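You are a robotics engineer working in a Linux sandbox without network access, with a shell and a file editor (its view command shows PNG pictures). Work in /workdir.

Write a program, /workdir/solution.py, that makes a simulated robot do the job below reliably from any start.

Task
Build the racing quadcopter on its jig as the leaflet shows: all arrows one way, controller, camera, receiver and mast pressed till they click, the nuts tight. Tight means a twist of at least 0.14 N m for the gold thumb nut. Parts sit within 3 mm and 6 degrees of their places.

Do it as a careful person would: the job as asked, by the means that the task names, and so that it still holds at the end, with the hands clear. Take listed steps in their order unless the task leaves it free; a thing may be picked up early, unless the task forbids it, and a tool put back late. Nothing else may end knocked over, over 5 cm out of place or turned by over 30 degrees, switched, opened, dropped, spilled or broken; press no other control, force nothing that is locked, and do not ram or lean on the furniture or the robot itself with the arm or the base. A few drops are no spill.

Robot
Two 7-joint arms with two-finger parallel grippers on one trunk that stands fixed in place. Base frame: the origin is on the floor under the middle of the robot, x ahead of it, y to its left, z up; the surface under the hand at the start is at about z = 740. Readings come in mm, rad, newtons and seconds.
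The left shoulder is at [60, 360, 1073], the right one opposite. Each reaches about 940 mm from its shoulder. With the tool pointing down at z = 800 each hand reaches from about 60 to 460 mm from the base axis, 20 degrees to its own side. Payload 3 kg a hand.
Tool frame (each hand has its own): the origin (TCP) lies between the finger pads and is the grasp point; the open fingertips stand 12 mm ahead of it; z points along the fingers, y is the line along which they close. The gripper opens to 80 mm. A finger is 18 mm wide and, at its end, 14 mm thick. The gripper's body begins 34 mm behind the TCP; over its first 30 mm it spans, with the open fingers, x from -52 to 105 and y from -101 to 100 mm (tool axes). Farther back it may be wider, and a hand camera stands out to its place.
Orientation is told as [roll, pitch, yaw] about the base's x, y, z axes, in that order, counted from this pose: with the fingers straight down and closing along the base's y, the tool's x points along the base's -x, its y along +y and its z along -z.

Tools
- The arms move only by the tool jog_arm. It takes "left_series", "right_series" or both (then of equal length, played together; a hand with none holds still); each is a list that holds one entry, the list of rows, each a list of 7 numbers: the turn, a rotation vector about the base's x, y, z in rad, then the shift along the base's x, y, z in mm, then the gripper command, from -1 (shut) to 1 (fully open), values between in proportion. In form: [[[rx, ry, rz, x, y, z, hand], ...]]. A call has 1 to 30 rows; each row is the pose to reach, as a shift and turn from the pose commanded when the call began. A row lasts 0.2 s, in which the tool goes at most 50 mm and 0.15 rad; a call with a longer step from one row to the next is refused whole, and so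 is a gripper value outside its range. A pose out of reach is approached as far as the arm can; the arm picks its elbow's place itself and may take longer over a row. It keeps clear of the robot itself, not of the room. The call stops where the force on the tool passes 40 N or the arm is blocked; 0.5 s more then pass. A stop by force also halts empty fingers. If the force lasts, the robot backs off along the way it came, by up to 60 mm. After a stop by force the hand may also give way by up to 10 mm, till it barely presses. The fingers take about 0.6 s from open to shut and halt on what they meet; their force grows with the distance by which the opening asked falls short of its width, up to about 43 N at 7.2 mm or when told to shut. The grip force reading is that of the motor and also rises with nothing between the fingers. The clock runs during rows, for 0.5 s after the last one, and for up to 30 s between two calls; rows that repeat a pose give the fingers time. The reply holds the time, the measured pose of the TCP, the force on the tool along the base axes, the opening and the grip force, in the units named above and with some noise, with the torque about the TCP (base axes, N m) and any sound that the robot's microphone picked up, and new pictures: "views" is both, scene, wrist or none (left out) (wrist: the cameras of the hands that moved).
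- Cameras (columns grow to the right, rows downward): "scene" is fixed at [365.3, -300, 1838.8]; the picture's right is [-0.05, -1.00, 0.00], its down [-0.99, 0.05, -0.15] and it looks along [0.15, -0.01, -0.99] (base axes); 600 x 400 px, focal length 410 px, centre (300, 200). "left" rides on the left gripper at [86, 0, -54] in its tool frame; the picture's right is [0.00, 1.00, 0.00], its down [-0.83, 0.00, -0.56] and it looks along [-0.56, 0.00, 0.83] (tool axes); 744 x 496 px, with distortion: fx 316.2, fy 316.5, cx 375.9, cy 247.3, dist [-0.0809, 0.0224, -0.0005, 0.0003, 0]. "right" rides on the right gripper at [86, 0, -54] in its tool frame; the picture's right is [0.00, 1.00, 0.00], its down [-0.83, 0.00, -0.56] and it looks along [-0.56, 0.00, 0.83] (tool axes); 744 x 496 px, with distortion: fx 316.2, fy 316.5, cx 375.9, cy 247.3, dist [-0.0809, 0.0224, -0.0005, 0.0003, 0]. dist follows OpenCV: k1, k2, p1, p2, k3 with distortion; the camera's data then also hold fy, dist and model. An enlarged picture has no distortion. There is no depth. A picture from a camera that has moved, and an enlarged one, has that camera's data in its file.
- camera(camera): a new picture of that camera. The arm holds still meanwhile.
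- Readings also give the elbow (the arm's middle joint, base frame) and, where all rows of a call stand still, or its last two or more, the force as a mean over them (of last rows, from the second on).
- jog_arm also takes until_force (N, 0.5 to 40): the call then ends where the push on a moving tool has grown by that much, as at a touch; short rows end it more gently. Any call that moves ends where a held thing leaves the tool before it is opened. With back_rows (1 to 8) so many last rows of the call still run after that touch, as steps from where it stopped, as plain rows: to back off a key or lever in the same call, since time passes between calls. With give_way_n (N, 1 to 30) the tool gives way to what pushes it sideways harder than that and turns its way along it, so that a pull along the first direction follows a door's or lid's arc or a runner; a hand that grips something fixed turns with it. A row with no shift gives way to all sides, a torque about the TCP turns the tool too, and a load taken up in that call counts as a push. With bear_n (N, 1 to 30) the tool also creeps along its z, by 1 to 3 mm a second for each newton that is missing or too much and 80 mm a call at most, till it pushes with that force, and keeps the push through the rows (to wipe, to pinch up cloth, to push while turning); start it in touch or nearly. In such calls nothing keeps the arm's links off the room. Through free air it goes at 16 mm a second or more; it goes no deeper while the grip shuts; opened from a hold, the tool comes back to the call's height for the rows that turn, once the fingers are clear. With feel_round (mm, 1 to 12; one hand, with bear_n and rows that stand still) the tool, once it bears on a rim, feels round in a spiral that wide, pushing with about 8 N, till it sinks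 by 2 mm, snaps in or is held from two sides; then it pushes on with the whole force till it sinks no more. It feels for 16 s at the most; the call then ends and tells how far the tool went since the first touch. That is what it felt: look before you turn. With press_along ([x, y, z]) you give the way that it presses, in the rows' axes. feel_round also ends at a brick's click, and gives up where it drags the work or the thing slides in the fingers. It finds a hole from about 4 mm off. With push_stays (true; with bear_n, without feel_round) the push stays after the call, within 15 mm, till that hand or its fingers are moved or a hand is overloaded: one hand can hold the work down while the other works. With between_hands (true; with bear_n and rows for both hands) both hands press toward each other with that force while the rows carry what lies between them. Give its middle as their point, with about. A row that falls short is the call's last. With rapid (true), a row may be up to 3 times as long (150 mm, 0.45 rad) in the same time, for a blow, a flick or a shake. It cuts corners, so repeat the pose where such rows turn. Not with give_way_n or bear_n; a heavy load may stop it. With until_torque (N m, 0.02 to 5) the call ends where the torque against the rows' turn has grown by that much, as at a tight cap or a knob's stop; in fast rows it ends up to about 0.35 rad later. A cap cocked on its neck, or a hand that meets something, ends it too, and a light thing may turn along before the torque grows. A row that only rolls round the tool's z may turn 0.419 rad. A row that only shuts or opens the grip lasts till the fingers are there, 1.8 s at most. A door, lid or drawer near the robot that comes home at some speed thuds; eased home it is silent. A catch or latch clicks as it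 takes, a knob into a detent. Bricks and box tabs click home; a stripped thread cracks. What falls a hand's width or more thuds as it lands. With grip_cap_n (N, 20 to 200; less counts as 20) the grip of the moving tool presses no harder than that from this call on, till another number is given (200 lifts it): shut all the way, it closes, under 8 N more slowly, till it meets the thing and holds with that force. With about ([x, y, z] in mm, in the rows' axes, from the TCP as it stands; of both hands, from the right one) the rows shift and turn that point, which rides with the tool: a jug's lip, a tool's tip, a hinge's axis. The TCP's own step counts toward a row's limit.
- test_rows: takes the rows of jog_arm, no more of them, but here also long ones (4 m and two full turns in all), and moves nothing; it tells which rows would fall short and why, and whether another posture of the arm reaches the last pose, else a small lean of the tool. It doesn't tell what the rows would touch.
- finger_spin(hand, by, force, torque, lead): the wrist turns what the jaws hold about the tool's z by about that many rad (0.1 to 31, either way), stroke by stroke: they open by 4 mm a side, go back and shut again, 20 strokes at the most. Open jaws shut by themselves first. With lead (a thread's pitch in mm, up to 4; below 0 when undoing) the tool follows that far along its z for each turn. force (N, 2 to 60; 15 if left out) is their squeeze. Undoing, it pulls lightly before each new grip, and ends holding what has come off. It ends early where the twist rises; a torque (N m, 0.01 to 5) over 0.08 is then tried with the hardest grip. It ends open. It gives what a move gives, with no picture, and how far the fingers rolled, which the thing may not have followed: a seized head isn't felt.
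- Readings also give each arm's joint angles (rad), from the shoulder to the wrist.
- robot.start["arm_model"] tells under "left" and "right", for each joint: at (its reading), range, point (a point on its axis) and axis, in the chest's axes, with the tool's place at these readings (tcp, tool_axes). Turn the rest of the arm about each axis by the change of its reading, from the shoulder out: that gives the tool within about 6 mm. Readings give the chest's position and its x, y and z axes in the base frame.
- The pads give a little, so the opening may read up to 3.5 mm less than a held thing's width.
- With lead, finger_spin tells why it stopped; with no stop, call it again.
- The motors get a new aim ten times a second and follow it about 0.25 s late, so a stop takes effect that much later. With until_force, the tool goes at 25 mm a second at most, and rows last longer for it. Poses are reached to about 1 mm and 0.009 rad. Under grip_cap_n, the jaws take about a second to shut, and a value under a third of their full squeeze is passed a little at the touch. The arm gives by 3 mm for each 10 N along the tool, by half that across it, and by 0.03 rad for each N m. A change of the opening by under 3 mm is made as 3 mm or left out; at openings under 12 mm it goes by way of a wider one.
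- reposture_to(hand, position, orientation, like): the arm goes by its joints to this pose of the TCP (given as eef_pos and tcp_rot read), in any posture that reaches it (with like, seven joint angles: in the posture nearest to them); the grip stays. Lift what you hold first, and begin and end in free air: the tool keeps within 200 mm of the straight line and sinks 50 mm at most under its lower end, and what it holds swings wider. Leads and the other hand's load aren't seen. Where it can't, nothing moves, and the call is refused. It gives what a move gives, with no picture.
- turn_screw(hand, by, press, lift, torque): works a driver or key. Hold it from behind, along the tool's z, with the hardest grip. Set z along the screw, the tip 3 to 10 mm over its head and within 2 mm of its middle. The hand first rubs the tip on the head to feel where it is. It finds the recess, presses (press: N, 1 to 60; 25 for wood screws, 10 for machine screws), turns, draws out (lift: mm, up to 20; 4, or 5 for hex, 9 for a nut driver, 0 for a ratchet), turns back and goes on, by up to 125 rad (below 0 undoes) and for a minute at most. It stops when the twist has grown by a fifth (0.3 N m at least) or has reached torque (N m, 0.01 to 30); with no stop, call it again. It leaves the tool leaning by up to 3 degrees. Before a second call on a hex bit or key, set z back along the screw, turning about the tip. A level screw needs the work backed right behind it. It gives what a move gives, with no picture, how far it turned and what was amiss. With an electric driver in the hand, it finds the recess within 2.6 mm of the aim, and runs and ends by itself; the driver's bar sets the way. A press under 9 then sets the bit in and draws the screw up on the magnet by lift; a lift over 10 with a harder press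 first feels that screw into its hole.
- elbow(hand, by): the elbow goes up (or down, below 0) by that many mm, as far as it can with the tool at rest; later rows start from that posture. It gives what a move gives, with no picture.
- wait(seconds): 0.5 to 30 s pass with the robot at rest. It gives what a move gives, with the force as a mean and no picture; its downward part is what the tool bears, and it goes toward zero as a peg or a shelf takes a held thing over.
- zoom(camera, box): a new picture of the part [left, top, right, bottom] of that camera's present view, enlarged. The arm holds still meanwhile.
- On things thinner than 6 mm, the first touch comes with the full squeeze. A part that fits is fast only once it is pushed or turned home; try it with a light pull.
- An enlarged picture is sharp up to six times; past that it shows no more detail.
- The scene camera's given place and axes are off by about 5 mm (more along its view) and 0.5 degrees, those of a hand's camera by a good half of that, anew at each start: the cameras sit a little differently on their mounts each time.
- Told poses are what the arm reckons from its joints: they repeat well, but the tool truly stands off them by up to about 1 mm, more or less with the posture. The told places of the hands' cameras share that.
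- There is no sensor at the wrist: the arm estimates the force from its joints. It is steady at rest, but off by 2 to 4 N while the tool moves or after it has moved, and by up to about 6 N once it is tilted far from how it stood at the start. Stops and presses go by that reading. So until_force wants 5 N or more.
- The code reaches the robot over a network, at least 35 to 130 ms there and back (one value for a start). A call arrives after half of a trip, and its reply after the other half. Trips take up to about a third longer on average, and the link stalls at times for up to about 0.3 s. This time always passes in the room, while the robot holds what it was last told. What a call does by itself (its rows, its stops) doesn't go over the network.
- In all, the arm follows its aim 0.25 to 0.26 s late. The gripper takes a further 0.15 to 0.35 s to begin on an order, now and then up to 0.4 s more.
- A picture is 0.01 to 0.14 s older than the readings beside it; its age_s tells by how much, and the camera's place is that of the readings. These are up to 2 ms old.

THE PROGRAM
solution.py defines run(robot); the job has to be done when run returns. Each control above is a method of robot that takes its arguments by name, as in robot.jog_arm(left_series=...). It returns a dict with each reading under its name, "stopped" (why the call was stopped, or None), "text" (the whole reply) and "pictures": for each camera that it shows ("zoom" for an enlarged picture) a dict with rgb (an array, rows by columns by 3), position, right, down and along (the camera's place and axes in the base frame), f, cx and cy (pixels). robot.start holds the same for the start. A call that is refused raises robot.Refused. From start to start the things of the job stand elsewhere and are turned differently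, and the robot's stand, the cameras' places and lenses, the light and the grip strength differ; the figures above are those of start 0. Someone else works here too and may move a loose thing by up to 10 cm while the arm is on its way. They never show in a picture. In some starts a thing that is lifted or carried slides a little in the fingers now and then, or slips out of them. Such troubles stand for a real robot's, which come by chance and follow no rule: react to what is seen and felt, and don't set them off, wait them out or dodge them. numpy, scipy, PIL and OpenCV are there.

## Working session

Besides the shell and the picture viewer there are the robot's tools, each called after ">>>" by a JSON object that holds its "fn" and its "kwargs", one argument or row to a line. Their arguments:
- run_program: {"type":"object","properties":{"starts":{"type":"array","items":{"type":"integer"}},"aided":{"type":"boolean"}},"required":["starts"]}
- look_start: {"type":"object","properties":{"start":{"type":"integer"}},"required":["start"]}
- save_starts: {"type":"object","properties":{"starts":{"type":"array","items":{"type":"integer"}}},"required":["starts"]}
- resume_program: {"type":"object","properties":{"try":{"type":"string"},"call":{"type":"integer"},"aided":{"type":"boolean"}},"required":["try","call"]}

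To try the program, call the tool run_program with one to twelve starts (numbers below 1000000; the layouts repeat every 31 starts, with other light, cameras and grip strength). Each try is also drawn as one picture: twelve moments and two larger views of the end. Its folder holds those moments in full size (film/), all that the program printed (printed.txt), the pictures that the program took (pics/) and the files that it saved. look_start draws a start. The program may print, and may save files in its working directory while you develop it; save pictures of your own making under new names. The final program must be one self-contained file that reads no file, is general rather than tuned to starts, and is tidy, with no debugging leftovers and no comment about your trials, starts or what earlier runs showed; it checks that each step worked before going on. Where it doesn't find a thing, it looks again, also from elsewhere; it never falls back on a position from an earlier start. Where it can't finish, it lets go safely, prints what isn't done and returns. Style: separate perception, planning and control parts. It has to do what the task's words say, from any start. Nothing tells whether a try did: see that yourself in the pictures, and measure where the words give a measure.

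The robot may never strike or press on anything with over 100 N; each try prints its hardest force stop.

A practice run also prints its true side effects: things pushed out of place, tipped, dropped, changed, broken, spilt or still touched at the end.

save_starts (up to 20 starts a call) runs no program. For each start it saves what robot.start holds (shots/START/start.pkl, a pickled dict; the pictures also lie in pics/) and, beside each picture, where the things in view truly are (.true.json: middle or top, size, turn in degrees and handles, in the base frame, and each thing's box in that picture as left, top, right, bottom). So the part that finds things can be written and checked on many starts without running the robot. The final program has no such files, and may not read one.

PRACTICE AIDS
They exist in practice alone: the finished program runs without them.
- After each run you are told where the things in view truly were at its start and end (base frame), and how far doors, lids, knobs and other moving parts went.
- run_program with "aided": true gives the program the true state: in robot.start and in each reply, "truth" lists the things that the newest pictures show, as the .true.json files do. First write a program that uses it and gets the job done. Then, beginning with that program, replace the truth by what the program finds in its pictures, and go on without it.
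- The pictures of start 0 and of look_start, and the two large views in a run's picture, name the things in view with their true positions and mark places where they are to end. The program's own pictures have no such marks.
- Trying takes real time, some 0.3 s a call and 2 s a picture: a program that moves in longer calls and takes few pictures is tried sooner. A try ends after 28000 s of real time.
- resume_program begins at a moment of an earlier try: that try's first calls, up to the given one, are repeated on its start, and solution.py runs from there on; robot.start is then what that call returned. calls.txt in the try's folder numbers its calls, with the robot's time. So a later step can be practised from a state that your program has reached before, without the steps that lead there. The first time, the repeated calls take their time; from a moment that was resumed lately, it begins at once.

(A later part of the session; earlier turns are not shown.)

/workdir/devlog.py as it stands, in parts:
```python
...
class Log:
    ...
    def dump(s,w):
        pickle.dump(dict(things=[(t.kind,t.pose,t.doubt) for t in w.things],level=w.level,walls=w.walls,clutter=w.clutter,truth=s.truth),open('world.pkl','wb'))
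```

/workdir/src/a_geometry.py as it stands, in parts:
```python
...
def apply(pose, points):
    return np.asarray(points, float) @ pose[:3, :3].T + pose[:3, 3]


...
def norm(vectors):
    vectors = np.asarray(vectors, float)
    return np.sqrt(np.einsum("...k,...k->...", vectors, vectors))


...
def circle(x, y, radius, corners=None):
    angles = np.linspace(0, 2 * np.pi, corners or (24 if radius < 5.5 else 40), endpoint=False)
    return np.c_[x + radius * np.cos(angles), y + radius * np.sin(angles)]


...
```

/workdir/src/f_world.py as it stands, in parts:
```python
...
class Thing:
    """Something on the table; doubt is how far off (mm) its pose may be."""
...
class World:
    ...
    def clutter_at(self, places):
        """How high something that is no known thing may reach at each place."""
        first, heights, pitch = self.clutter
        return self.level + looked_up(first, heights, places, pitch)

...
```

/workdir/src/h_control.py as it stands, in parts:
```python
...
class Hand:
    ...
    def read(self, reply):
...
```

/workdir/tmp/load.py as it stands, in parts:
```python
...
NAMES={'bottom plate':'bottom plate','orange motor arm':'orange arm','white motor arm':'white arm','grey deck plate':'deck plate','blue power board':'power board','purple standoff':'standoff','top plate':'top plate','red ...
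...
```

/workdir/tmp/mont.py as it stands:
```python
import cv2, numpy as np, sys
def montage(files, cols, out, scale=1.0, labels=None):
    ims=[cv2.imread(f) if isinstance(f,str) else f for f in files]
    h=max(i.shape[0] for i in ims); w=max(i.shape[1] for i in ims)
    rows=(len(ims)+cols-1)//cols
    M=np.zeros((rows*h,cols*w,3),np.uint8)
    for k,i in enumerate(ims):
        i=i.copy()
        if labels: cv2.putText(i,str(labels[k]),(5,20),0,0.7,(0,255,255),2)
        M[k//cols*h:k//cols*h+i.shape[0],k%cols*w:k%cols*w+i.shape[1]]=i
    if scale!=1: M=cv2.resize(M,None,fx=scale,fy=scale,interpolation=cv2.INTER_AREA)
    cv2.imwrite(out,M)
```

```bash
cd /workdir && cat src/d_*.py
```

```text
# =====================================================================================
# Perception, part 2: finding things by their colours and edges
# =====================================================================================

HUES = {"red": (-20, 10, 0.45, 2), "orange": (11, 28, 0.36, 2), "wood": (27, 43, 0.26, 0.6),
        "yellow": (32, 62, 0.58, 2), "green": (105, 170, 0.3, 2), "blue": (200, 245, 0.4, 2),
        "purple": (250, 325, 0.2, 2)}  # the range of hue and of saturation, where the table counts as neutral
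COLOURS = list(HUES) + ["black", "white", "grey"]
KEY_COLOURS = {"bottom plate": ("black",), "top plate": ("black",), "deck plate": ("orange", "black")}
QUARTER_TURNS = [turn(z=k * np.pi / 2) for k in (1, 2, 3)]
TWINS = {  # the turns, in a thing's own frame, after which its outline is much the same
    "jig": [turn(z=np.pi)], "camera": [shift(z=24) @ turn(x=np.pi)],
    **dict.fromkeys(("bottom plate", "deck plate", "top plate"), [shift(5) @ turn(z=np.pi)]),
    **dict.fromkeys(("power board", "controller", "receiver"), QUARTER_TURNS)}
Found = namedtuple("Found", "kind pose score")


def ramp(values, low, high):
    return np.clip((values - low) / (high - low), 0, 1)


def table_colour(pictures):
    """The colour that the table has for one camera: the commonest of the pale, even ones."""
    pixels = np.vstack([cv2.resize(rgb, None, fx=0.125, fy=0.125, interpolation=cv2.INTER_AREA)[:42].reshape(-1, 3)
                        for rgb in pictures]).astype(float) + 1
    tints = np.log(pixels[:, [0, 2]] / pixels[:, [1]])
    pale = (norm(tints) < 0.4) & (pixels[:, 1] > 0.5 * np.median(pixels[:, 1]))
    pixels, tints = pixels[pale], tints[pale]
    trials = tints[::max(1, len(tints) // 200)]
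    support = (norm(tints[None] - trials[:, None]) < 0.03).sum(1) * np.exp(3 * (trials[:, 1] - trials[:, 0]))
    return np.median(pixels[norm(tints - trials[support.argmax()]) < 0.04], axis=0)


def colour_maps(view):
    """For each of the colours, how well each pixel agrees with it, from 0 to 255."""
    if "colours" not in view.cache:
        balanced = cv2.GaussianBlur(view.rgb.astype(np.float32), (0, 0), 0.6) / view.neutral.astype(np.float32)
        hue, saturation, value = cv2.split(cv2.cvtColor(balanced, cv2.COLOR_RGB2HSV))
        hue = np.where(hue > 335, hue - 360, hue)
        small, pale = (cv2.resize(a, None, fx=0.125, fy=0.125, interpolation=cv2.INTER_AREA) for a in (value, saturation))
        light = np.ones_like(small)
        for blur in (9, 5):
            table = ((pale < 0.13) & (small > 0.6 * light) & (small < 1.3 * light)).astype(np.float32)
            total, count = (cv2.GaussianBlur(a, (0, 0), blur) for a in (small * table, table))
            light = (total + 0.05 * light) / (count + 0.05)
        value = value / cv2.resize(light, value.shape[::-1])
        tinted = ramp(value * saturation, 0.08, 0.2)
        saturation = saturation + 0.5 * ramp(value, 1.5, 1.9) * ramp(hue, 40, 45) * ramp(saturation, 0.2, 0.3)  # gleams
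        maps = [ramp(hue, low - 3, low + 2) * ramp(hue, high + 3, high - 2) * ramp(saturation, least - 0.08, least + 0.06)
                * ramp(saturation, most + 0.06, most - 0.06) * tinted for low, high, least, most in HUES.values()]
        neutral = ramp(saturation, 0.26, 0.16)
        black, white = ramp(value, 0.68, 0.5) * ramp(value * saturation, 0.42, 0.28), ramp(value, 1.12, 1.35) * neutral
        maps += [black, white, neutral * (1 - black) * (1 - white)]
        view.cache["colours"] = (255 * np.array(maps)).astype(np.uint8)
    return view.cache["colours"]


class Pattern:
    """Points of a thing that lies in one of its rests, with the colours that should and should not show there."""

    def __init__(self, kind, rest):
        self.kind, self.shape, self.rest = kind, SHAPES[kind], rest
        pitch = max(0.5, self.shape.radius / 150)
        first, top, owner, foot = self.shape.relief(rest, pitch)
        names = np.array([COLOURS.index(colour) if colour else -2 for colour in self.shape.colours] + [-1])
        labels = names[owner].astype(np.int32)
        for colour, mark in self.shape.marks if rest[2, 2] > 0.9 else []:
            corners = np.round(apply(rest, mark)[:, 1::-1] / pitch - first[::-1]).astype(np.int32)
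            cv2.fillPoly(labels, [corners], COLOURS.index(colour) if colour else -2)
        random = np.random.default_rng(0)
        areas = {label: (labels == label).sum() * pitch ** 2 for label in np.unique(labels) if label >= 0}
        self.main = max(areas, key=areas.get)
        self.area = areas[self.main]
        groups = []
        for label, area in areas.items():
            depth = distance_transform_edt(labels == label) * pitch
            least = min(max(1.5, pitch), 0.55 * depth.max())
            cells = random.permutation(np.argwhere(depth >= least))[:16]
            if label == self.main:
                inside = distance_transform_edt(owner >= 0) * pitch
                cells = np.vstack([cells, random.permutation(np.argwhere((depth >= least) & (inside < least + 2.5)))[:26]])
            high, low = top[tuple(cells.T)], foot[tuple(cells.T)]
            sunk = random.random(len(cells)) * (high - low) * (len(areas) == 1)
            groups.append((np.c_[(cells + first) * pitch, high - sunk], label, True, area ** 0.3))
        if COLOURS[self.main] != "grey":
            padded = np.pad(owner < 0, 16, constant_values=True)
            gap, nearest = distance_transform_edt(padded, return_indices=True)
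            cells = random.permutation(np.argwhere(np.abs(gap * pitch - max(4.5, 3 * pitch)) < pitch))[:36]
            beside = tuple(nearest[:, cells[:, 0], cells[:, 1]] - 16)
            groups.append((np.c_[(cells - 16 + first) * pitch, (top[beside] + foot[beside]) / 2], self.main, False,
                           self.area ** 0.3))
        self.points = apply(inverse(rest), np.vstack([group[0] for group in groups]))
        member = np.repeat(np.arange(len(groups)), [len(group[0]) for group in groups])
        self.colours, self.wanted, powers = (np.array([group[k] for group in groups]) for k in (1, 2, 3))
        self.colours, self.wanted, self.powers = self.colours[member], self.wanted[member], powers / powers.sum()
        self.groups = (member[:, None] == np.arange(len(groups))).astype(np.float32)
        keys = [COLOURS.index(name) for name in KEY_COLOURS.get(kind, ())]
        self.keys = {key: areas[key] for key in keys if key in areas} or {self.main: self.area}

    def scores(self, poses, views):
        """How well the colours agree with the pictures, for each of many poses."""
        points = placed(poses, self.points)
        total, count = np.zeros((2,) + points.shape[:2], np.float32)
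        for view in views:
            rows, columns, shown = view.cells(points)
            total += colour_maps(view)[self.colours, rows, columns] * shown
            count += shown
        agree = np.where(self.wanted, total / 255, count - total / 255)
        doubt = 0.08 * self.groups.sum(0)
        shares = (agree @ self.groups + 0.3 * doubt) / (count @ self.groups + doubt)
        return np.exp(np.log(0.05 + 0.95 * shares) @ self.powers)

    def guesses(self, view, level, random, within):
        """For each patch of a key colour in the picture, the pose on that level that suits it best."""
        guesses = []
        for key, area in self.keys.items():
            patches = ((colour_maps(view)[key] > 110) & view.unhidden()).astype(np.uint8)
            count, labels, stats, middles = cv2.connectedComponentsWithStats(patches)
            anchors = apply(self.rest, self.points[(self.colours == key) & self.wanted])
            for index in range(1, count):
                left, top, width, height, size = stats[index]
                place = view.on_level(middles[index], level)[0] if size > 5 else None
                size = size / view.scale(place) ** 2 / area if size > 5 and within(place) else 0
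                if not 0.12 < size < 25:
                    continue
                pixels = np.argwhere(labels[top:top + height, left:left + width] == index)[:, ::-1] + [left, top]
                trials = int((120 + 14 * min(self.shape.radius, 130)) * np.clip(size, 0.7, 3))
                anchor = anchors[random.integers(len(anchors), size=trials)]
                spins = Rotation.from_rotvec(random.uniform(-np.pi, np.pi, (trials, 1)) * UP)
                poses = np.tile(np.eye(4), (trials, 1, 1))
                poses[:, :3, :3] = spins.as_matrix()
                poses[:, :3, 3] = view.on_level(pixels[random.integers(len(pixels), size=trials)],
                                                level + anchor[:, 2]) - spins.apply(anchor)
                poses = poses @ self.rest
                scores = self.scores(poses, [view])
                for _ in range(1 + (size > 1.5) + (size > 3)):
                    best = scores.argmax()
                    guesses.append((scores[best], poses[best], view))
                    scores = scores * (norm((poses - poses[best])[:, :3] @ np.r_[self.shape.middle, 1]) > self.shape.radius)
        return guesses


@functools.cache
def patterns(kind):
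    return [Pattern(kind, rest) for rest in rests(kind)]


def climb(pattern, pose, views, spreads, random, rounds=6, trials=130):
    """Improves a rough pose by rounds of random steps; spreads holds typical steps. None if the colours are wrong."""
    shape, best = pattern.shape, 0.0
    for number in range(rounds):
        steps = random.standard_normal((trials, len(spreads))) @ spreads
        steps[0] = 0
        poses = stepped(shape, pose, steps)
        scores = pattern.scores(poses, views)
        if number == 2:
            if best < 0.45:
                return None
            edge_scores = edge_scorer(shape, pose, views, 110)
        if number >= 2:
            scores = scores * (0.25 + edge_scores(poses, 2.5 if number < rounds - 2 else 1.3))
        order = np.argsort(-scores)[:trials // 8]
        pose, best = poses[order[0]], scores[order[0]]
        spreads = np.vstack([(steps[order] - steps[order].mean(0)) / np.sqrt(len(order)) * 0.9, 0.45 * spreads])
    return pose


def judge(pattern, pose, views):
    """From 0 to 1, how well colours and edges together bear out that the thing lies there."""
    edges = edge_scorer(pattern.shape, pose, views, 220)(pose[None], 0.5)[0]
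    return float(pattern.scores(pose[None], views)[0] * np.sqrt(edges))


def best_views(shape, pose, views, most=4):
    """The views that show the thing largest."""
    middle = apply(pose, shape.middle)
    points = apply(pose, shape.points[::max(1, len(shape.points) // 30)])
    merits = np.array([view.sees(points).mean() ** 2 * view.scale(middle) / norm(view.eye - middle) for view in views])
    return [views[k] for k in np.argsort(-merits)[:most] if merits[k] > 0.1 * merits.max()]


def arrow_match(shape, pose, views):
    """How well the pictures agree with the thing's arrow near where this pose puts it, from 0 to 1."""
    mark = shape.marks[0][1]
    middle, length = (mark.min(0) + mark.max(0)) / 2, np.ptp(mark[:, 0])
    points = middle + grid((0.7 * length, length / 12), (0.5 * length, length / 12), 0, 0, 0, 0)[:, :3]
    inside = np.array([cv2.pointPolygonTest(mark[:, :2].astype(np.float32), point[:2], False) > 0 for point in points])
    points = apply(pose, points + grid((4, 1), (1, 1), 0, 0, 0, 0)[:, None, :3])
    expected, total = unit(inside - inside.mean()), np.zeros(len(points))
    for view in views:
        rows, columns, shown = view.cells(points)
        tones = view.tones(0.8)[rows, columns]
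        tones = tones - tones.mean(1, keepdims=True)
        total += shown.all(1) * norm(expected @ tones) / (norm(tones.reshape(len(tones), -1)) + 0.2)
    return total.max() / len(views)


def right_way_round(pattern, pose, views, spreads, reaches):
    """Of this pose and those that the thing's outline can hardly tell from it, the right one."""
    shape = pattern.shape
    twins = [pose @ twin for twin in TWINS.get(pattern.kind, [])]
    if twins and shape.marks and shape.marks[0][0] and pose[2, 2] > 0.5:
        best = int(np.argmax([arrow_match(shape, candidate, views) for candidate in [pose] + twins]))
        return refine(shape, twins[best - 1], views, spreads, (3,) + reaches, 200).pose if best else pose
    twins = [refine(shape, twin, views, spreads, reaches, 200).pose for twin in twins if abs(twin - pose)[2, 2] < 0.5]
    return max([pose] + twins, key=lambda candidate: judge(pattern, candidate, views)) if twins else pose


def pin_down(pattern, pose, source, views, level, random, loose=True):
    """From a guess in one view to the best fit in all of them: flat on the level, or raised and tilted if loose."""
    shape, best = pattern.shape, Found(pattern.kind, pose, 0.0)
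    views = best_views(shape, pose, views)
    ray = source.eye - apply(pose, shape.middle)
    wide, tilt, reaches = 1.5 + shape.radius / 25, 0.12 if shape.radius > 50 else 0.03, (2.5, 1.5, 1)
    for raised in (0, 1) if loose else (0,):
        if not views or (best.score > 0.7 and shape.radius < 50):
            break
        spreads = np.diag([wide, wide, 0, raised * tilt, raised * tilt, 0.04 + 2.5 / shape.radius])
        spreads[2, :3] = raised * 7 * ray / ray[2]
        rough = climb(pattern, moved(pose, 0.8 * spreads[2]), views, spreads, random, rounds=6 + 3 * raised)
        if rough is None or not -5 < apply(rough, shape.corners)[:, 2].min() - level < 75:
            continue
        bounds = [2, 2, 2, tilt, tilt, 0.1] if raised else [2, 2, 0.3, 0.002, 0.002, 0.1]
        fit = refine(shape, rough, views, bounds, reaches, 200).pose
        fit = right_way_round(pattern, fit, views, bounds, reaches)
        score = judge(pattern, fit, views)
        if score > best.score + 0.015:
            best = Found(pattern.kind, fit, score)
    return best


def overlap(kind, pose, other_kind, other_pose):
    """Whether two things in these poses would take up much of the same room."""
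    pair = sorted([(SHAPES[kind], pose), (SHAPES[other_kind], other_pose)], key=lambda entry: entry[0].radius)
    (small, small_pose), (large, large_pose) = pair
    if norm(apply(small_pose, small.middle) - apply(large_pose, large.middle)) > small.radius + large.radius:
        return False
    back = inverse(large_pose) @ small_pose
    if small.radius > 0.7 * large.radius and norm(apply(back, small.middle) - large.middle) < min(small.radius * 0.6, 16):
        return True
    near = np.mean(large.gaps(apply(back, small.points[::max(1, len(small.points) // 60)])) < 2)
    return near > (0.3 if small.radius > 0.6 * large.radius else 0.6)


def find(kind, count, views, level, known, poses, within, random):
    """Up to so many things of a kind, best first, that are none of the known ones. poses picks the rests to try."""
    shape = SHAPES[kind]
    guesses = [(score, pose, view, pattern) for pattern in patterns(kind)[poses] for view in views
               for score, pose, view in pattern.guesses(view, level, random, within) if score > 0.4]
    guesses.sort(key=lambda guess: -guess[0])
    found, tried = [], []
    for score, pose, view, pattern in guesses:
        middle = apply(pose, shape.middle)
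        repeats = sum(other is pattern and norm(middle - place) < 8 + shape.radius / 3 for other, place in tried)
        sure = [entry for entry in found if entry.score > 0.6]
        if len(tried) > 8 + 6 * count or (len(sure) >= count and score < 0.7):
            break
        if (repeats >= 1 + (not any(overlap(kind, pose, kind, entry.pose) for entry in sure))
                or not within(middle) or any(overlap(kind, pose, t.kind, t.pose) for t in known)):
            continue
        tried.append((pattern, middle))
        found.append(pin_down(pattern, pose, view, views, level, random))
    chosen = []
    for entry in sorted(found, key=lambda entry: -entry.score):
        if not any(overlap(kind, entry.pose, other.kind, other.pose) for other in chosen + list(known)):
            chosen.append(entry)
    return chosen[:count]


def find_wooden(kind, views, level, centre, known=()):
    """A wooden fixture within some 500 mm of the centre: its outline is laid over a plan of where wood shows."""
    shape, pattern, pitch = SHAPES[kind], patterns(kind)[0], 4.0
    places = np.stack(np.mgrid[-450:450:pitch, -600:600:pitch], -1) + centre[:2]
    total, count = np.zeros((2,) + places.shape[:2], np.float32)
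    for view in views:
        rows, columns, shown = view.cells(np.dstack([places, np.full(places.shape[:2], level + 6)]))
        total += shown * colour_maps(view)[pattern.main, rows, columns] / 255
        count += shown
    plan = (2 * total - count) / np.maximum(count, 1)
    for thing in known:
        plan[thing.heights(places, 0) > 0] = -0.5
    half = int(shape.radius / pitch) + 5
    first, _, owner, _ = shape.relief(shift(half * pitch, half * pitch), pitch)
    wood, body = np.zeros((2, 2 * half + 1, 2 * half + 1), np.float32)
    for layer, cells in ((wood, np.array(shape.colours + [None])[owner] == "wood"), (body, owner >= 0)):
        layer[tuple((np.argwhere(cells) + first).T)] = 1
    ring = cv2.dilate(body, np.ones((7, 7), np.uint8)) - wood
    stencil, peaks = 0.6 * wood / wood.sum() - 0.4 * ring / ring.sum(), []
    for yaw in np.arange(0, 180, 2.0):
        turned = cv2.warpAffine(stencil, cv2.getRotationMatrix2D((half, half), yaw, 1), stencil.shape)
        match = cv2.filter2D(plan, -1, turned, borderType=cv2.BORDER_CONSTANT)
        peaks.append((match.max(), *places[np.unravel_index(match.argmax(), match.shape)], yaw * DEG))
    _, x, y, yaw = max(peaks)
    pose, bounds = flat(x, y, level, yaw), [2, 2, 0.3, 0.002, 0.002, 0.02]
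    views = best_views(shape, pose, views)
    if not views:
        return Found(kind, pose, 0.0)
    pose = best_step(shape, pose, views, grid((8, 2), (8, 2), 0, 0, 0, (0.05, 0.0125)), 1.5)[0]
    pose = right_way_round(pattern, refine(shape, pose, views, bounds, (3, 2, 1.5), 300).pose, views, bounds, (2, 1.5))
    return Found(kind, pose, max(peaks)[0])


def slid_home(entry, views, way, extent):
    """A long thing that shows only in part, slid along that way of its own until its ends fit too."""
    pattern = patterns(entry.kind)[0]
    steps = np.outer(np.arange(-extent, extent, 1.5), np.r_[entry.pose[:3, :3] @ way, 0, 0, 0])
    poses = stepped(pattern.shape, entry.pose, steps)
    corners = pattern.shape.solids[0].corners
    side = corners[corners @ way == (corners @ way).max()]
    spots = np.random.default_rng(0).dirichlet(np.ones(len(side)), 40) @ side * [1, 1, 0.4]
    spots = np.vstack([spots, spots - 2 * np.outer(spots @ way, way)])
    outward, scores = np.sign(spots @ way)[:, None] * way * 3.5, np.zeros(len(poses))
    for view in views:
        (rows, columns, shown), (far_rows, far_columns, far_shown) = (
            view.cells(placed(poses, spots + sign * outward)) for sign in (-1, 1))
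        colour = colour_maps(view)[pattern.main]
        scores += (shown * far_shown * (colour[rows, columns] / 255 - colour[far_rows, far_columns] / 255)).sum(1)
    scores = np.maximum(scores, 1) * pattern.scores(poses, views) ** 2
    pose = refine(pattern.shape, poses[scores.argmax()], views, [2, 2, 0.3, 0.002, 0.002, 0.02], (3, 2, 1.5), 300).pose
    return Found(entry.kind, pose, judge(pattern, pose, views))


def find_leaflets(views, jig):
    """The leaflets, which stand behind the jig and face the robot."""
    pattern, random, found = patterns("leaflet")[0], np.random.default_rng(0), []
    behind = flat(*jig[:3, 3] + [220, 200, 0], wrap(2 * yaw_of(jig) + np.pi) / 2)
    poses = stepped(pattern.shape, behind, grid((100, 7), (800, 9), 0, 0, 0, (0.05, 0.05)))
    scores = np.concatenate([pattern.scores(part, views) for part in np.array_split(poses, 20)])
    for _ in range(2):
        best = pin_down(pattern, poses[scores.argmax()], views[0], views, jig[2, 3], random, False)
        found.append(max(best, slid_home(best, views, np.array(ACROSS), 260), key=lambda entry: entry.score))
        scores = scores * (np.abs(poses[:, 1, 3] - found[-1].pose[1, 3]) > 420)
    return [entry for entry in found if entry.score > 0.4]


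def find_table_edge(views, jig, heading):
    """The long straight edge of the table that lies that way from the jig: (outward direction, distance, score)."""
    best = (None, None, 0.0)
    for angle in heading + np.arange(-0.08, 0.081, 0.008):
        out, along = np.array([np.cos(angle), np.sin(angle), 0]), np.array([-np.sin(angle), np.cos(angle), 0])
        offsets = np.arange(200, 720, 2.0)
        points = jig[:3, 3] + offsets[:, None, None] * out + np.arange(-500, 500, 20.0)[:, None] * along
        total, count = np.zeros((2, len(offsets)))
        for view in views:
            rows, columns, shown = view.cells(points)
            way = np.gradient(view.project(points[::16]), axis=1).repeat(16, 0)[:len(offsets)]
            direction = np.round(np.arctan2(-way[..., 0], way[..., 1]) * 8 / np.pi).astype(int) % 8
            total += (view.edge_maps(1)[direction, rows, columns] * shown).sum(1) / 255
            count += shown.sum(1)
        scores = total / (count + 12)
        if scores.max() > best[2]:
            nearest = np.argmax(scores > 0.7 * scores.max())  # the edge's underside shows as a second line beyond it
            best = out, offsets[nearest + scores[nearest:nearest + 3].argmax()] + out @ jig[:3, 3], scores.max()
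    return best


def foreign_pixels(view, things):
    """Where the picture shows neither bare table nor one of the things."""
    edgy = cv2.dilate(view.edge_maps(1).max(0), np.ones((3, 3), np.uint8)) > 150
    odd = cv2.morphologyEx(((colour_maps(view)[COLOURS.index("grey")] < 128) | edgy).astype(np.uint8),
                           cv2.MORPH_CLOSE, np.ones((7, 7), np.uint8))
    known = cv2.dilate(view.covered([(thing.shape, thing.pose) for thing in things]), np.ones((17, 17), np.uint8))
    return (odd > 0) & (known == 0)


def clutter_heights(views, things, places, level):
    """How high above the table something unknown may reach over each place; not a number where no view shows it."""
    foreign = [foreign_pixels(view, things) for view in views]
    heights, standing = np.zeros(len(places)), np.ones(len(places), bool)
    for low, high in itertools.pairwise((0, 10, 20, 35, 50, 70, 100)):
        seen, free = np.zeros((2, len(places)), bool)
        for view, pixels in zip(views, foreign):
            rows, columns, shown = view.cells(at_height(places, level + low))
            seen |= shown
            free |= shown & ~pixels[rows, columns]
        heights[~seen & (low == 0)] = np.nan
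        standing &= seen & ~free
        heights[standing] = high
    return heights
```

```bash
cd /workdir && cat devlog.py tmp/load.py tmp/mock.py tmp/m0.py tmp/vs.py; ls runs worlds; nproc; free -g
```

```text
import pickle, time, numpy as np
class Log:
    def __init__(s): s.f=open('log.txt','w'); s.c=open('calls_log.txt','w'); s.t=0; s.n=0; s.calls=0; s.truth=None; s.t0=time.time(); s.keep=False; s.seen={}
    def __call__(s,*a):
        line=f'{s.t:6.1f} '+' '.join(map(str,a)); print(line,file=s.f,flush=True); print(line,file=s.c,flush=True)
    def say(s,*a): s(*a); print(f'{s.t:.0f}',*a)
    def call(s,hand,rows,options):
        print(f'   jog {hand.side} n={len(rows)} last={np.round(rows[-1],2)} {options}',file=s.c)
    def reply(s,hand,reply):
        s.t=reply['t']; s.truth=reply.get('truth')
        extra=[l for l in reply['text'].split('\n') if not l.startswith(('t:','left_','right_','chest')) and 'joints allow' not in l]
        print(f'   -> {s.t:.1f} {hand.side[0]} {hand.pose[:3,3].round(2)} F{hand.force} w{hand.width} q{hand.joints[[2,6]]}',reply['stopped'] or '',[e for e in extra if e and e!=reply['stopped']] or '',{k:v for k,v in reply.items() if 'allow' not in k and 'left_mean' not in k and k not in('stopped','text','t','pictures','truth','arm_model') and not k.startswith(('chest',)) and k.split('_',1)[-1] not in('eef_pos','tcp_rot','force','wrist_torque','width','finger_force','joint angles','elbow')} or '',file=s.c,flush=True)
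    def view(s,hand,view,picture):
        s.n+=1; w=s.world
        pickle.dump(dict(pic={k:v for k,v in picture.items() if k!='rgb'},rgb=__import__('cv2').imencode('.png',view.rgb)[1],camera=view.camera,tool=hand.pose,width=hand.width,side=hand.side,neutral=hand.neutral,t=s.t,
            things=[(t.kind,t.pose,t.doubt,bool(t.seat)) for t in w.things],level=w.level,walls=w.walls,load=hand.load and (hand.load.thing.kind,hand.load.hold)),open(f'v{s.n:03d}.pkl','wb'))
        print(f'   view {s.n}',file=s.c); print(f'   view {s.n}',file=s.f)
    def dump(s,w):
        pickle.dump(dict(things=[(t.kind,t.pose,t.doubt) for t in w.things],level=w.level,walls=w.walls,clutter=w.clutter,truth=s.truth),open('world.pkl','wb'))
import sys,pickle,glob,json,time,os
sys.path[:0]=['/workdir/tmp','/workdir']
log=lambda *a:None
for f_ in sorted(glob.glob('/workdir/src/[a-y]_*.py')): exec(compile(open(f_).read(),f_,'exec'))
from mont import montage
np.set_printoptions(suppress=True,precision=2,linewidth=170)
def campose(p):
    T=np.eye(4); R=np.array([p['right'],p['down'],p['along']]).T; u,_,v=np.linalg.svd(R); T[:3,:3]=u@v; T[:3,3]=p['position']; return T
def draw(view,items,most=1500,gamma=.7,scale=1):
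    im=(255*(view.rgb[:,:,::-1]/255.)**gamma).astype('u1').copy()
    if scale!=1: im=cv2.resize(im,None,fx=scale,fy=scale,interpolation=cv2.INTER_CUBIC)
    for sh,T in items:
        for p in outline(sh,T,view,most)[1]: cv2.circle(im,tuple((((p+.5)*scale-.5)*16).astype(int)),11,(0,255,0),-1,cv2.LINE_AA,4)
    return im
NAMES={'bottom plate':'bottom plate','orange motor arm':'orange arm','white motor arm':'white arm','grey deck plate':'deck plate','blue power board':'power board','purple standoff':'standoff','top plate':'top plate','red flight controller':'controller','yellow nose camera':'camera','green tail receiver':'receiver','white compass mast':'mast','gold thumb nut':'nut'}
def truepose(t):
    k=NAMES[t['name']]; return k,shift(*t['centre'])@turn(0,0,t['yaw']*DEG)@(turn(np.pi/2,0,0) if k=='camera' and t['tilt']>80 else np.eye(4))@shift(*-SHAPES[k].middle)
def vload(run,n):
    d=pickle.load(open(f'/workdir/runs/{run}/v{n:03d}.pkl','rb')); pic=dict(d['pic'],rgb=cv2.imdecode(d['rgb'],1))
    v=View(pic,d['camera'],[(hand_shape(round(d['width'])),d['tool'])],d['neutral'])
    w=World(d['level']); w.walls=d['walls']
    for k,p,db,s in d['things']:
        t=Thing(k,p,db); t.seat=s or None; w.things.append(t)
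    if w.things: w.jig=w.things[0]
    return v,w,d
def vshow(run,ns,out='tmp/o.png',cols=3,over=True):
    ims=[]
    for n in ns:
        v,w,d=vload(run,n); it=[(t.shape,d['tool']@d['load'][1] if d['load'] and False else t.pose) for t in w.things]
        if d['load']: it.append((SHAPES[d['load'][0]],d['tool']@d['load'][1]))
        im=draw(v,it if over else [],400); im=cv2.resize(im,(620,414),interpolation=cv2.INTER_AREA); cv2.putText(im,str(n),(5,20),0,.7,(0,255,255),2); ims.append(im)
    while len(ims)%cols and len(ims)>cols: ims.append(ims[0]*0)
    cv2.imwrite('/workdir/'+out,np.vstack([np.hstack(ims[i:i+cols]) for i in range(0,len(ims),cols)]))
"""kinematic stand-in for the robot: python3 tmp/mock.py [-v] layouts"""
exec(open('/workdir/tmp/load.py').read())
V='-v' in sys.argv
class L:
    t=0; notes=[]
    def __call__(s,*a):
        if a[0]=='take': s.notes.append(f"{a[1]}:{a[2][0]}{'' if a[3]=='direct' else '>'}"+(f"/{a[7]}" if a[7]>8 else '')) if a[3]!='direct' or a[7]>8 else 0
        if V and a[0] in('take','set down'): print(*a)
    def say(s,*a): print('   !',*a)
    def __getattr__(s,k): return lambda *a:None
log=L(); LIMIT=99
def jog(h,steps,**o):
    p0=h.pose
    for st in steps:
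        q=h.arm.track(h.joints,moved(p0,np.array(st)),30)
        if q is None or h.arm.slack(q)<-0.3: print('   ! IK fail',h.side,moved(p0,np.array(st))[:3,3]); break
        h.joints=q; h.pose=moved(p0,np.array(st))
    log.t+=.2*len(steps)+.6; h.width=h.opening if h.opening else h.expect; h.stopped=None
def use(h,tool,**a):
    if tool=='elbow':
        q=h.arm.posture(h.pose)
        if q is not None: q[6]+=2*np.pi*round((h.joints[6]-q[6])/2/np.pi); h.joints=q
    h.stopped='x'; h.text=''
Hand.jog=jog; Hand.use=use; Hand.look=lambda h,a=None:None
_c=centred
def centred(load,grasp):
    for h in J.hands: h.expect=grasp.pinch.width-1.5
    return _c(load,grasp)
def inspect(s,h,t):
    t.put(t.pose,.4)
    for o in s.world.loose():
        if o.doubt>1 and norm(o.middle-t.middle)<45: o.put(o.pose,.8)
    return True
Job.inspect=inspect; Job.check_load=lambda s,h,v=None:True
def search(s,kind,near=None): raise Unfinished('search '+kind)
Job.search=search
class FV:
    def behind(s,b): return s
Hand.look=lambda h,a=None:FV(); build_fit=lambda w,v:Fit(w.jig.pose,1,0)
def setup(n):
    global J
    class R: start=pickle.load(open(f'shots/{n}/start.pkl','rb'))
    J=Job(R); d=pickle.load(open(f'worlds/{n}.pkl','rb')); w=J.world
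    w.things=[Thing(*t) for t in d['things']]; w.jig=w.things[0]; w.level,w.walls,w.clutter=d['level'],d['walls'],d['clutter']
    for h in J.hands: h.go(PARKS[h.side])
    return J
if __name__=='__main__':
  for n in [int(a) for a in sys.argv[1:] if a!='-v']:
    setup(n); t0=time.time(); log.t=0; log.notes=[]; print('==',n)
    try:
        J.clear_jig()
        for seat in SEATS: J.fill(seat)
        J.withdraw()
    except Unfinished as e: print('   FAILED',e,len(J.world.seated()))
    print('  ',' '.join(log.notes),f'sim {log.t:.0f} cpu {time.time()-t0:.0f}')
exec(open('/workdir/tmp/mock.py').read().split("if __name__")[0])
for n in [int(a) for a in sys.argv[1:] if a!='-v']:
    setup(n); t0=time.time(); log.t=0; log.notes=[]; print('==',n)
    J.clear_jig()
    for seat in SEATS:
        try: J.fill(seat)
        except Unfinished as e:
            print('   FAILED',e,len(J.world.seated()))
            if J.right.load or J.left.load: break
    print('  ',' '.join(log.notes),f'sim {log.t:.0f} cpu {time.time()-t0:.0f}')
exec(open('/workdir/tmp/load.py').read())
a=[x for x in sys.argv[1:] if x!='-n']; vshow(a[0],[int(x) for x in a[1:]],cols=2 if len(a)-1 in(2,4) else 3,over='-n' not in sys.argv)
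runs:
002_start1
004_start4
005_start4
006_start4
007_start4
007_start9
008_start33
008_start40
008_start41
008_start42
008_start47
008_start49
008_start51
008_start61
009_start33
009_start40
009_start42
009_start47
010_start32
010_start34
011_start31
011_start32
011_start33
011_start34
011_start35
011_start36
011_start37
011_start38
011_start39
011_start40
012_start34
013_start32
013_start35
014_start35
015_start31
015_start35
016_start36
016_start41
016_start42
016_start43
016_start44
016_start45
016_start46
016_start47
016_start48
016_start49
016_start50
017_start42
017_start51
017_start52
017_start53
017_start54
017_start55
017_start56
017_start57
017_start58
017_start59
017_start60
017_start61

worlds:
0.pkl
1.pkl
10.pkl
11.pkl
12.pkl
13.pkl
14.pkl
15.pkl
16.pkl
17.pkl
18.pkl
19.pkl
2.pkl
20.pkl
3.pkl
30.pkl
4.pkl
5.pkl
6.pkl
7.pkl
8.pkl
9.pkl
2
               total        used        free      shared  buff/cache   available
Mem:               3           0           3           0           0           3
Swap:              0           0           0
```

```bash
cd /workdir && cp -r src bak/src_ctx6_start && for s in 42 51 52 53 54 55 56 57 58 59 60 61; do cp runs/017_start$s/world.pkl worlds/$((s%31)).pkl; done
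cat > tmp/patchw.py <<'EOF'
exec(open('/workdir/tmp/load.py').read())
for n in range(31):
    d=pickle.load(open(f'worlds/{n}.pkl','rb'))
    jig=d['things'][0][1]
    before=[(np.round(o[:2],3).tolist(),round(x-o@jig[:3,3],1)) for o,x in d['walls']]
    if n<20 and n!=11:
        d['walls']=[(o,(433 if o[1]<-.5 else 400)+o@jig[:3,3]) for o,x in d['walls']]
        d['things']=[(k,p,2 if k=='leaflet' and db==5 else db) for k,p,db in d['things']]
        pickle.dump(d,open(f'worlds/{n}.pkl','wb'))
    c=Counter(t[0] for t in d['things'])
    # compare to truth
    errs=[]
    for t in d['truth'] or []:
        if t['name'] in NAMES:
            k=NAMES[t['name']]
            e=min([norm((apply(p,SHAPES[k].middle)-t['centre'])) for kk,p,_ in d['things'] if kk==k] or [999])
            if e>4: errs.append((k,round(e)))
    print(n,jig[:2,3].round(),before,dict(KIT-c),c['leaflet'],c['rack'],c['peg strip'],len(d['truth'] or []),errs)
EOF
python3 tmp/patchw.py
```

```text
0 [ 650. -320.] [([0.0, -1.0], np.float64(410.0)), ([1.0, -0.0], np.float64(380.0))] {} 2 1 1 16 []
1 [ 650. -120.] [([0.0, -1.0], np.float64(410.0)), ([1.0, -0.0], np.float64(378.0))] {} 2 1 1 16 [('bottom plate', 5)]
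2 [ 650. -220.] [([0.0, -1.0], np.float64(410.0)), ([1.0, -0.0], np.float64(378.0))] {} 2 1 1 16 []
3 [ 649. -120.] [([0.0, -1.0], np.float64(418.0)), ([1.0, -0.0], np.float64(378.0))] {} 2 1 1 16 []
4 [ 650. -121.] [([0.0, -1.0], np.float64(410.0)), ([1.0, -0.0], np.float64(380.0))] {} 2 1 1 16 []
5 [ 650. -120.] [([0.0, -1.0], np.float64(410.0)), ([1.0, -0.0], np.float64(378.0))] {} 2 1 1 16 []
6 [ 650. -120.] [([0.0, -1.0], np.float64(410.0)), ([1.0, -0.0], np.float64(378.0))] {} 2 1 1 16 [('bottom plate', 5)]
7 [ 649. -120.] [([0.0, -1.0], np.float64(410.0)), ([1.0, -0.0], np.float64(378.0))] {} 2 1 1 16 []
8 [ 650. -120.] [([0.0, -1.0], np.float64(410.0)), ([1.0, -0.0], np.float64(380.0))] {} 2 1 1 16 []
9 [ 649. -220.] [([0.0, -1.0], np.float64(408.0)), ([1.0, -0.0], np.float64(378.0))] {'nut': 1} 2 1 1 16 [('camera', 7)]
10 [ 649. -121.] [([0.0, -1.0], np.float64(410.0)), ([1.0, -0.0], np.float64(378.0))] {} 2 1 1 16 [('standoff', 4)]
11 [ 649. -220.] [([0.0, -1.0], np.float64(433.0)), ([1.0, -0.0], np.float64(403.0))] {} 2 1 1 16 [('bottom plate', 4)]
12 [ 650. -220.] [([0.0, -1.0], np.float64(410.0)), ([1.0, -0.0], np.float64(378.0))] {} 2 1 1 16 []
13 [ 650. -120.] [([0.0, -1.0], np.float64(410.0)), ([1.0, -0.0], np.float64(378.0))] {} 2 1 1 16 [('bottom plate', 4)]
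14 [ 650. -120.] [([0.0, -1.0], np.float64(410.0)), ([1.0, -0.0], np.float64(378.0))] {} 2 1 1 16 [('bottom plate', 5)]
15 [ 650. -120.] [([0.0, -1.0], np.float64(410.0)), ([1.0, -0.0], np.float64(378.0))] {} 2 1 1 16 []
16 [ 650. -120.] [([0.0, -1.0], np.float64(410.0)), ([1.0, -0.0], np.float64(378.0))] {} 2 1 1 16 []
17 [ 650. -120.] [([0.0, -1.0], np.float64(410.0)), ([1.0, -0.0], np.float64(378.0))] {} 2 1 1 16 []
18 [ 649. -171.] [([0.0, -1.0], np.float64(410.0)), ([1.0, -0.0], np.float64(380.0))] {} 2 1 1 16 [('bottom plate', 5)]
19 [ 650. -169.] [([0.0, -1.0], np.float64(418.0)), ([1.0, -0.008], np.float64(394.0))] {} 2 1 1 16 [('bottom plate', 5)]
20 [ 650. -320.] [([0.0, -1.0], np.float64(433.0)), ([1.0, -0.008], np.float64(399.0))] {} 2 1 1 16 []
21 [ 649. -220.] [([0.0, -1.0], np.float64(431.0)), ([1.0, -0.0], np.float64(401.0))] {} 2 1 1 16 [('top plate', 6)]
22 [ 699. -270.] [([0.0, -1.0], np.float64(433.0)), ([1.0, -0.0], np.float64(401.0))] {} 2 1 1 16 [('bottom plate', 5)]
23 [ 650. -220.] [([0.0, -1.0], np.float64(433.0)), ([1.0, -0.0], np.float64(401.0))] {} 2 1 1 16 [('bottom plate', 4)]
24 [ 699. -170.] [([0.0, -1.0], np.float64(433.0)), ([1.0, -0.0], np.float64(401.0))] {} 2 1 1 16 [('bottom plate', 5)]
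25 [ 650. -120.] [([0.0, -1.0], np.float64(433.0)), ([1.0, -0.0], np.float64(401.0))] {} 2 1 1 16 []
26 [ 650. -120.] [([0.0, -1.0], np.float64(433.0)), ([1.0, -0.0], np.float64(401.0))] {} 2 1 1 16 []
27 [ 650. -171.] [([0.0, -1.0], np.float64(433.0)), ([1.0, 0.016], np.float64(409.0))] {} 2 1 1 16 []
28 [ 650. -120.] [([0.0, -1.0], np.float64(433.0)), ([1.0, -0.0], np.float64(399.0))] {} 2 1 1 16 []
29 [ 650. -120.] [([0.0, -1.0], np.float64(433.0)), ([1.0, -0.0], np.float64(401.0))] {} 2 1 1 16 []
30 [ 649. -120.] [([0.0, -1.0], np.float64(433.0)), ([1.0, -0.0], np.float64(401.0))] {} 2 1 1 16 []
```

```bash
cd /workdir && cat > tmp/wmap.py <<'EOF'
exec(open('/workdir/tmp/load.py').read())
COL={'orange':(0,130,255),'white':(255,255,255),'black':(30,30,30),'grey':(130,130,130),'blue':(255,80,0),'red':(0,0,255),'green':(0,200,0),'yellow':(0,220,255),'purple':(200,0,160),'wood':(110,160,200),None:(90,90,90)}
def wload(n):
    d=pickle.load(open(f'/workdir/worlds/{n}.pkl','rb')); w=World(d['level'])
    w.things=[Thing(*t) for t in d['things']]; w.jig=w.things[0]; w.walls,w.clutter=d['walls'],d['clutter']; return w
def wmap(w,title='',s=.55,extra=()):
    j=w.jig.middle; x1,y1=j[0]+420,j[1]+560; H,W=int(820*s),int(1020*s)
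    im=np.full((H,W,3),185,'u1'); px=lambda p:np.stack([(y1-p[...,1])*s,(x1-p[...,0])*s],-1)
    P=np.stack(np.meshgrid(x1-np.arange(H)/s,y1-np.arange(W)/s,indexing='ij'),-1)
    c=w.clutter_at(P)-w.level; im[c>1]=(170,150,150); im[c>15]=(200,120,120)
    for o,dd in w.walls: im[P@o[:2]>dd]=60
    for sh in ((60,360),(60,-360)):
        for r,col in ((795,(0,120,0)),(870,(0,0,160))): cv2.circle(im,tuple(px(np.array(sh,float)).astype(int)),int(r*s),col,1,cv2.LINE_AA)
    for t in sorted(w.things,key=lambda t:t.low[2]+(t.kind in KIT)*.5):
        for so,col in sorted(zip(t.shape.solids,t.shape.colours),key=lambda a:apply(t.pose,a[0].corners)[:,2].max()):
            cv2.fillConvexPoly(im,cv2.convexHull((px(apply(t.pose,so.corners))*16).astype(np.int32)),COL[col],cv2.LINE_AA,4)
    for p in extra: cv2.circle(im,tuple(px(np.array(p,float)).astype(int)),4,(255,0,255),1)
    cv2.putText(im,title,(5,20),0,.7,(0,0,0),2); return im
if __name__=='__main__':
    ns=[int(a) for a in sys.argv[1:]]; ims=[wmap(wload(n),f'L{n}') for n in ns]
    while len(ims)%3: ims.append(ims[0]*0)
    cv2.imwrite('tmp/o.png',np.vstack([np.hstack(ims[i:i+3]) for i in range(0,len(ims),3)]))
EOF
python3 tmp/wmap.py 0 2 4 9 11 12 22 24 29
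```

```text
(no output)
```

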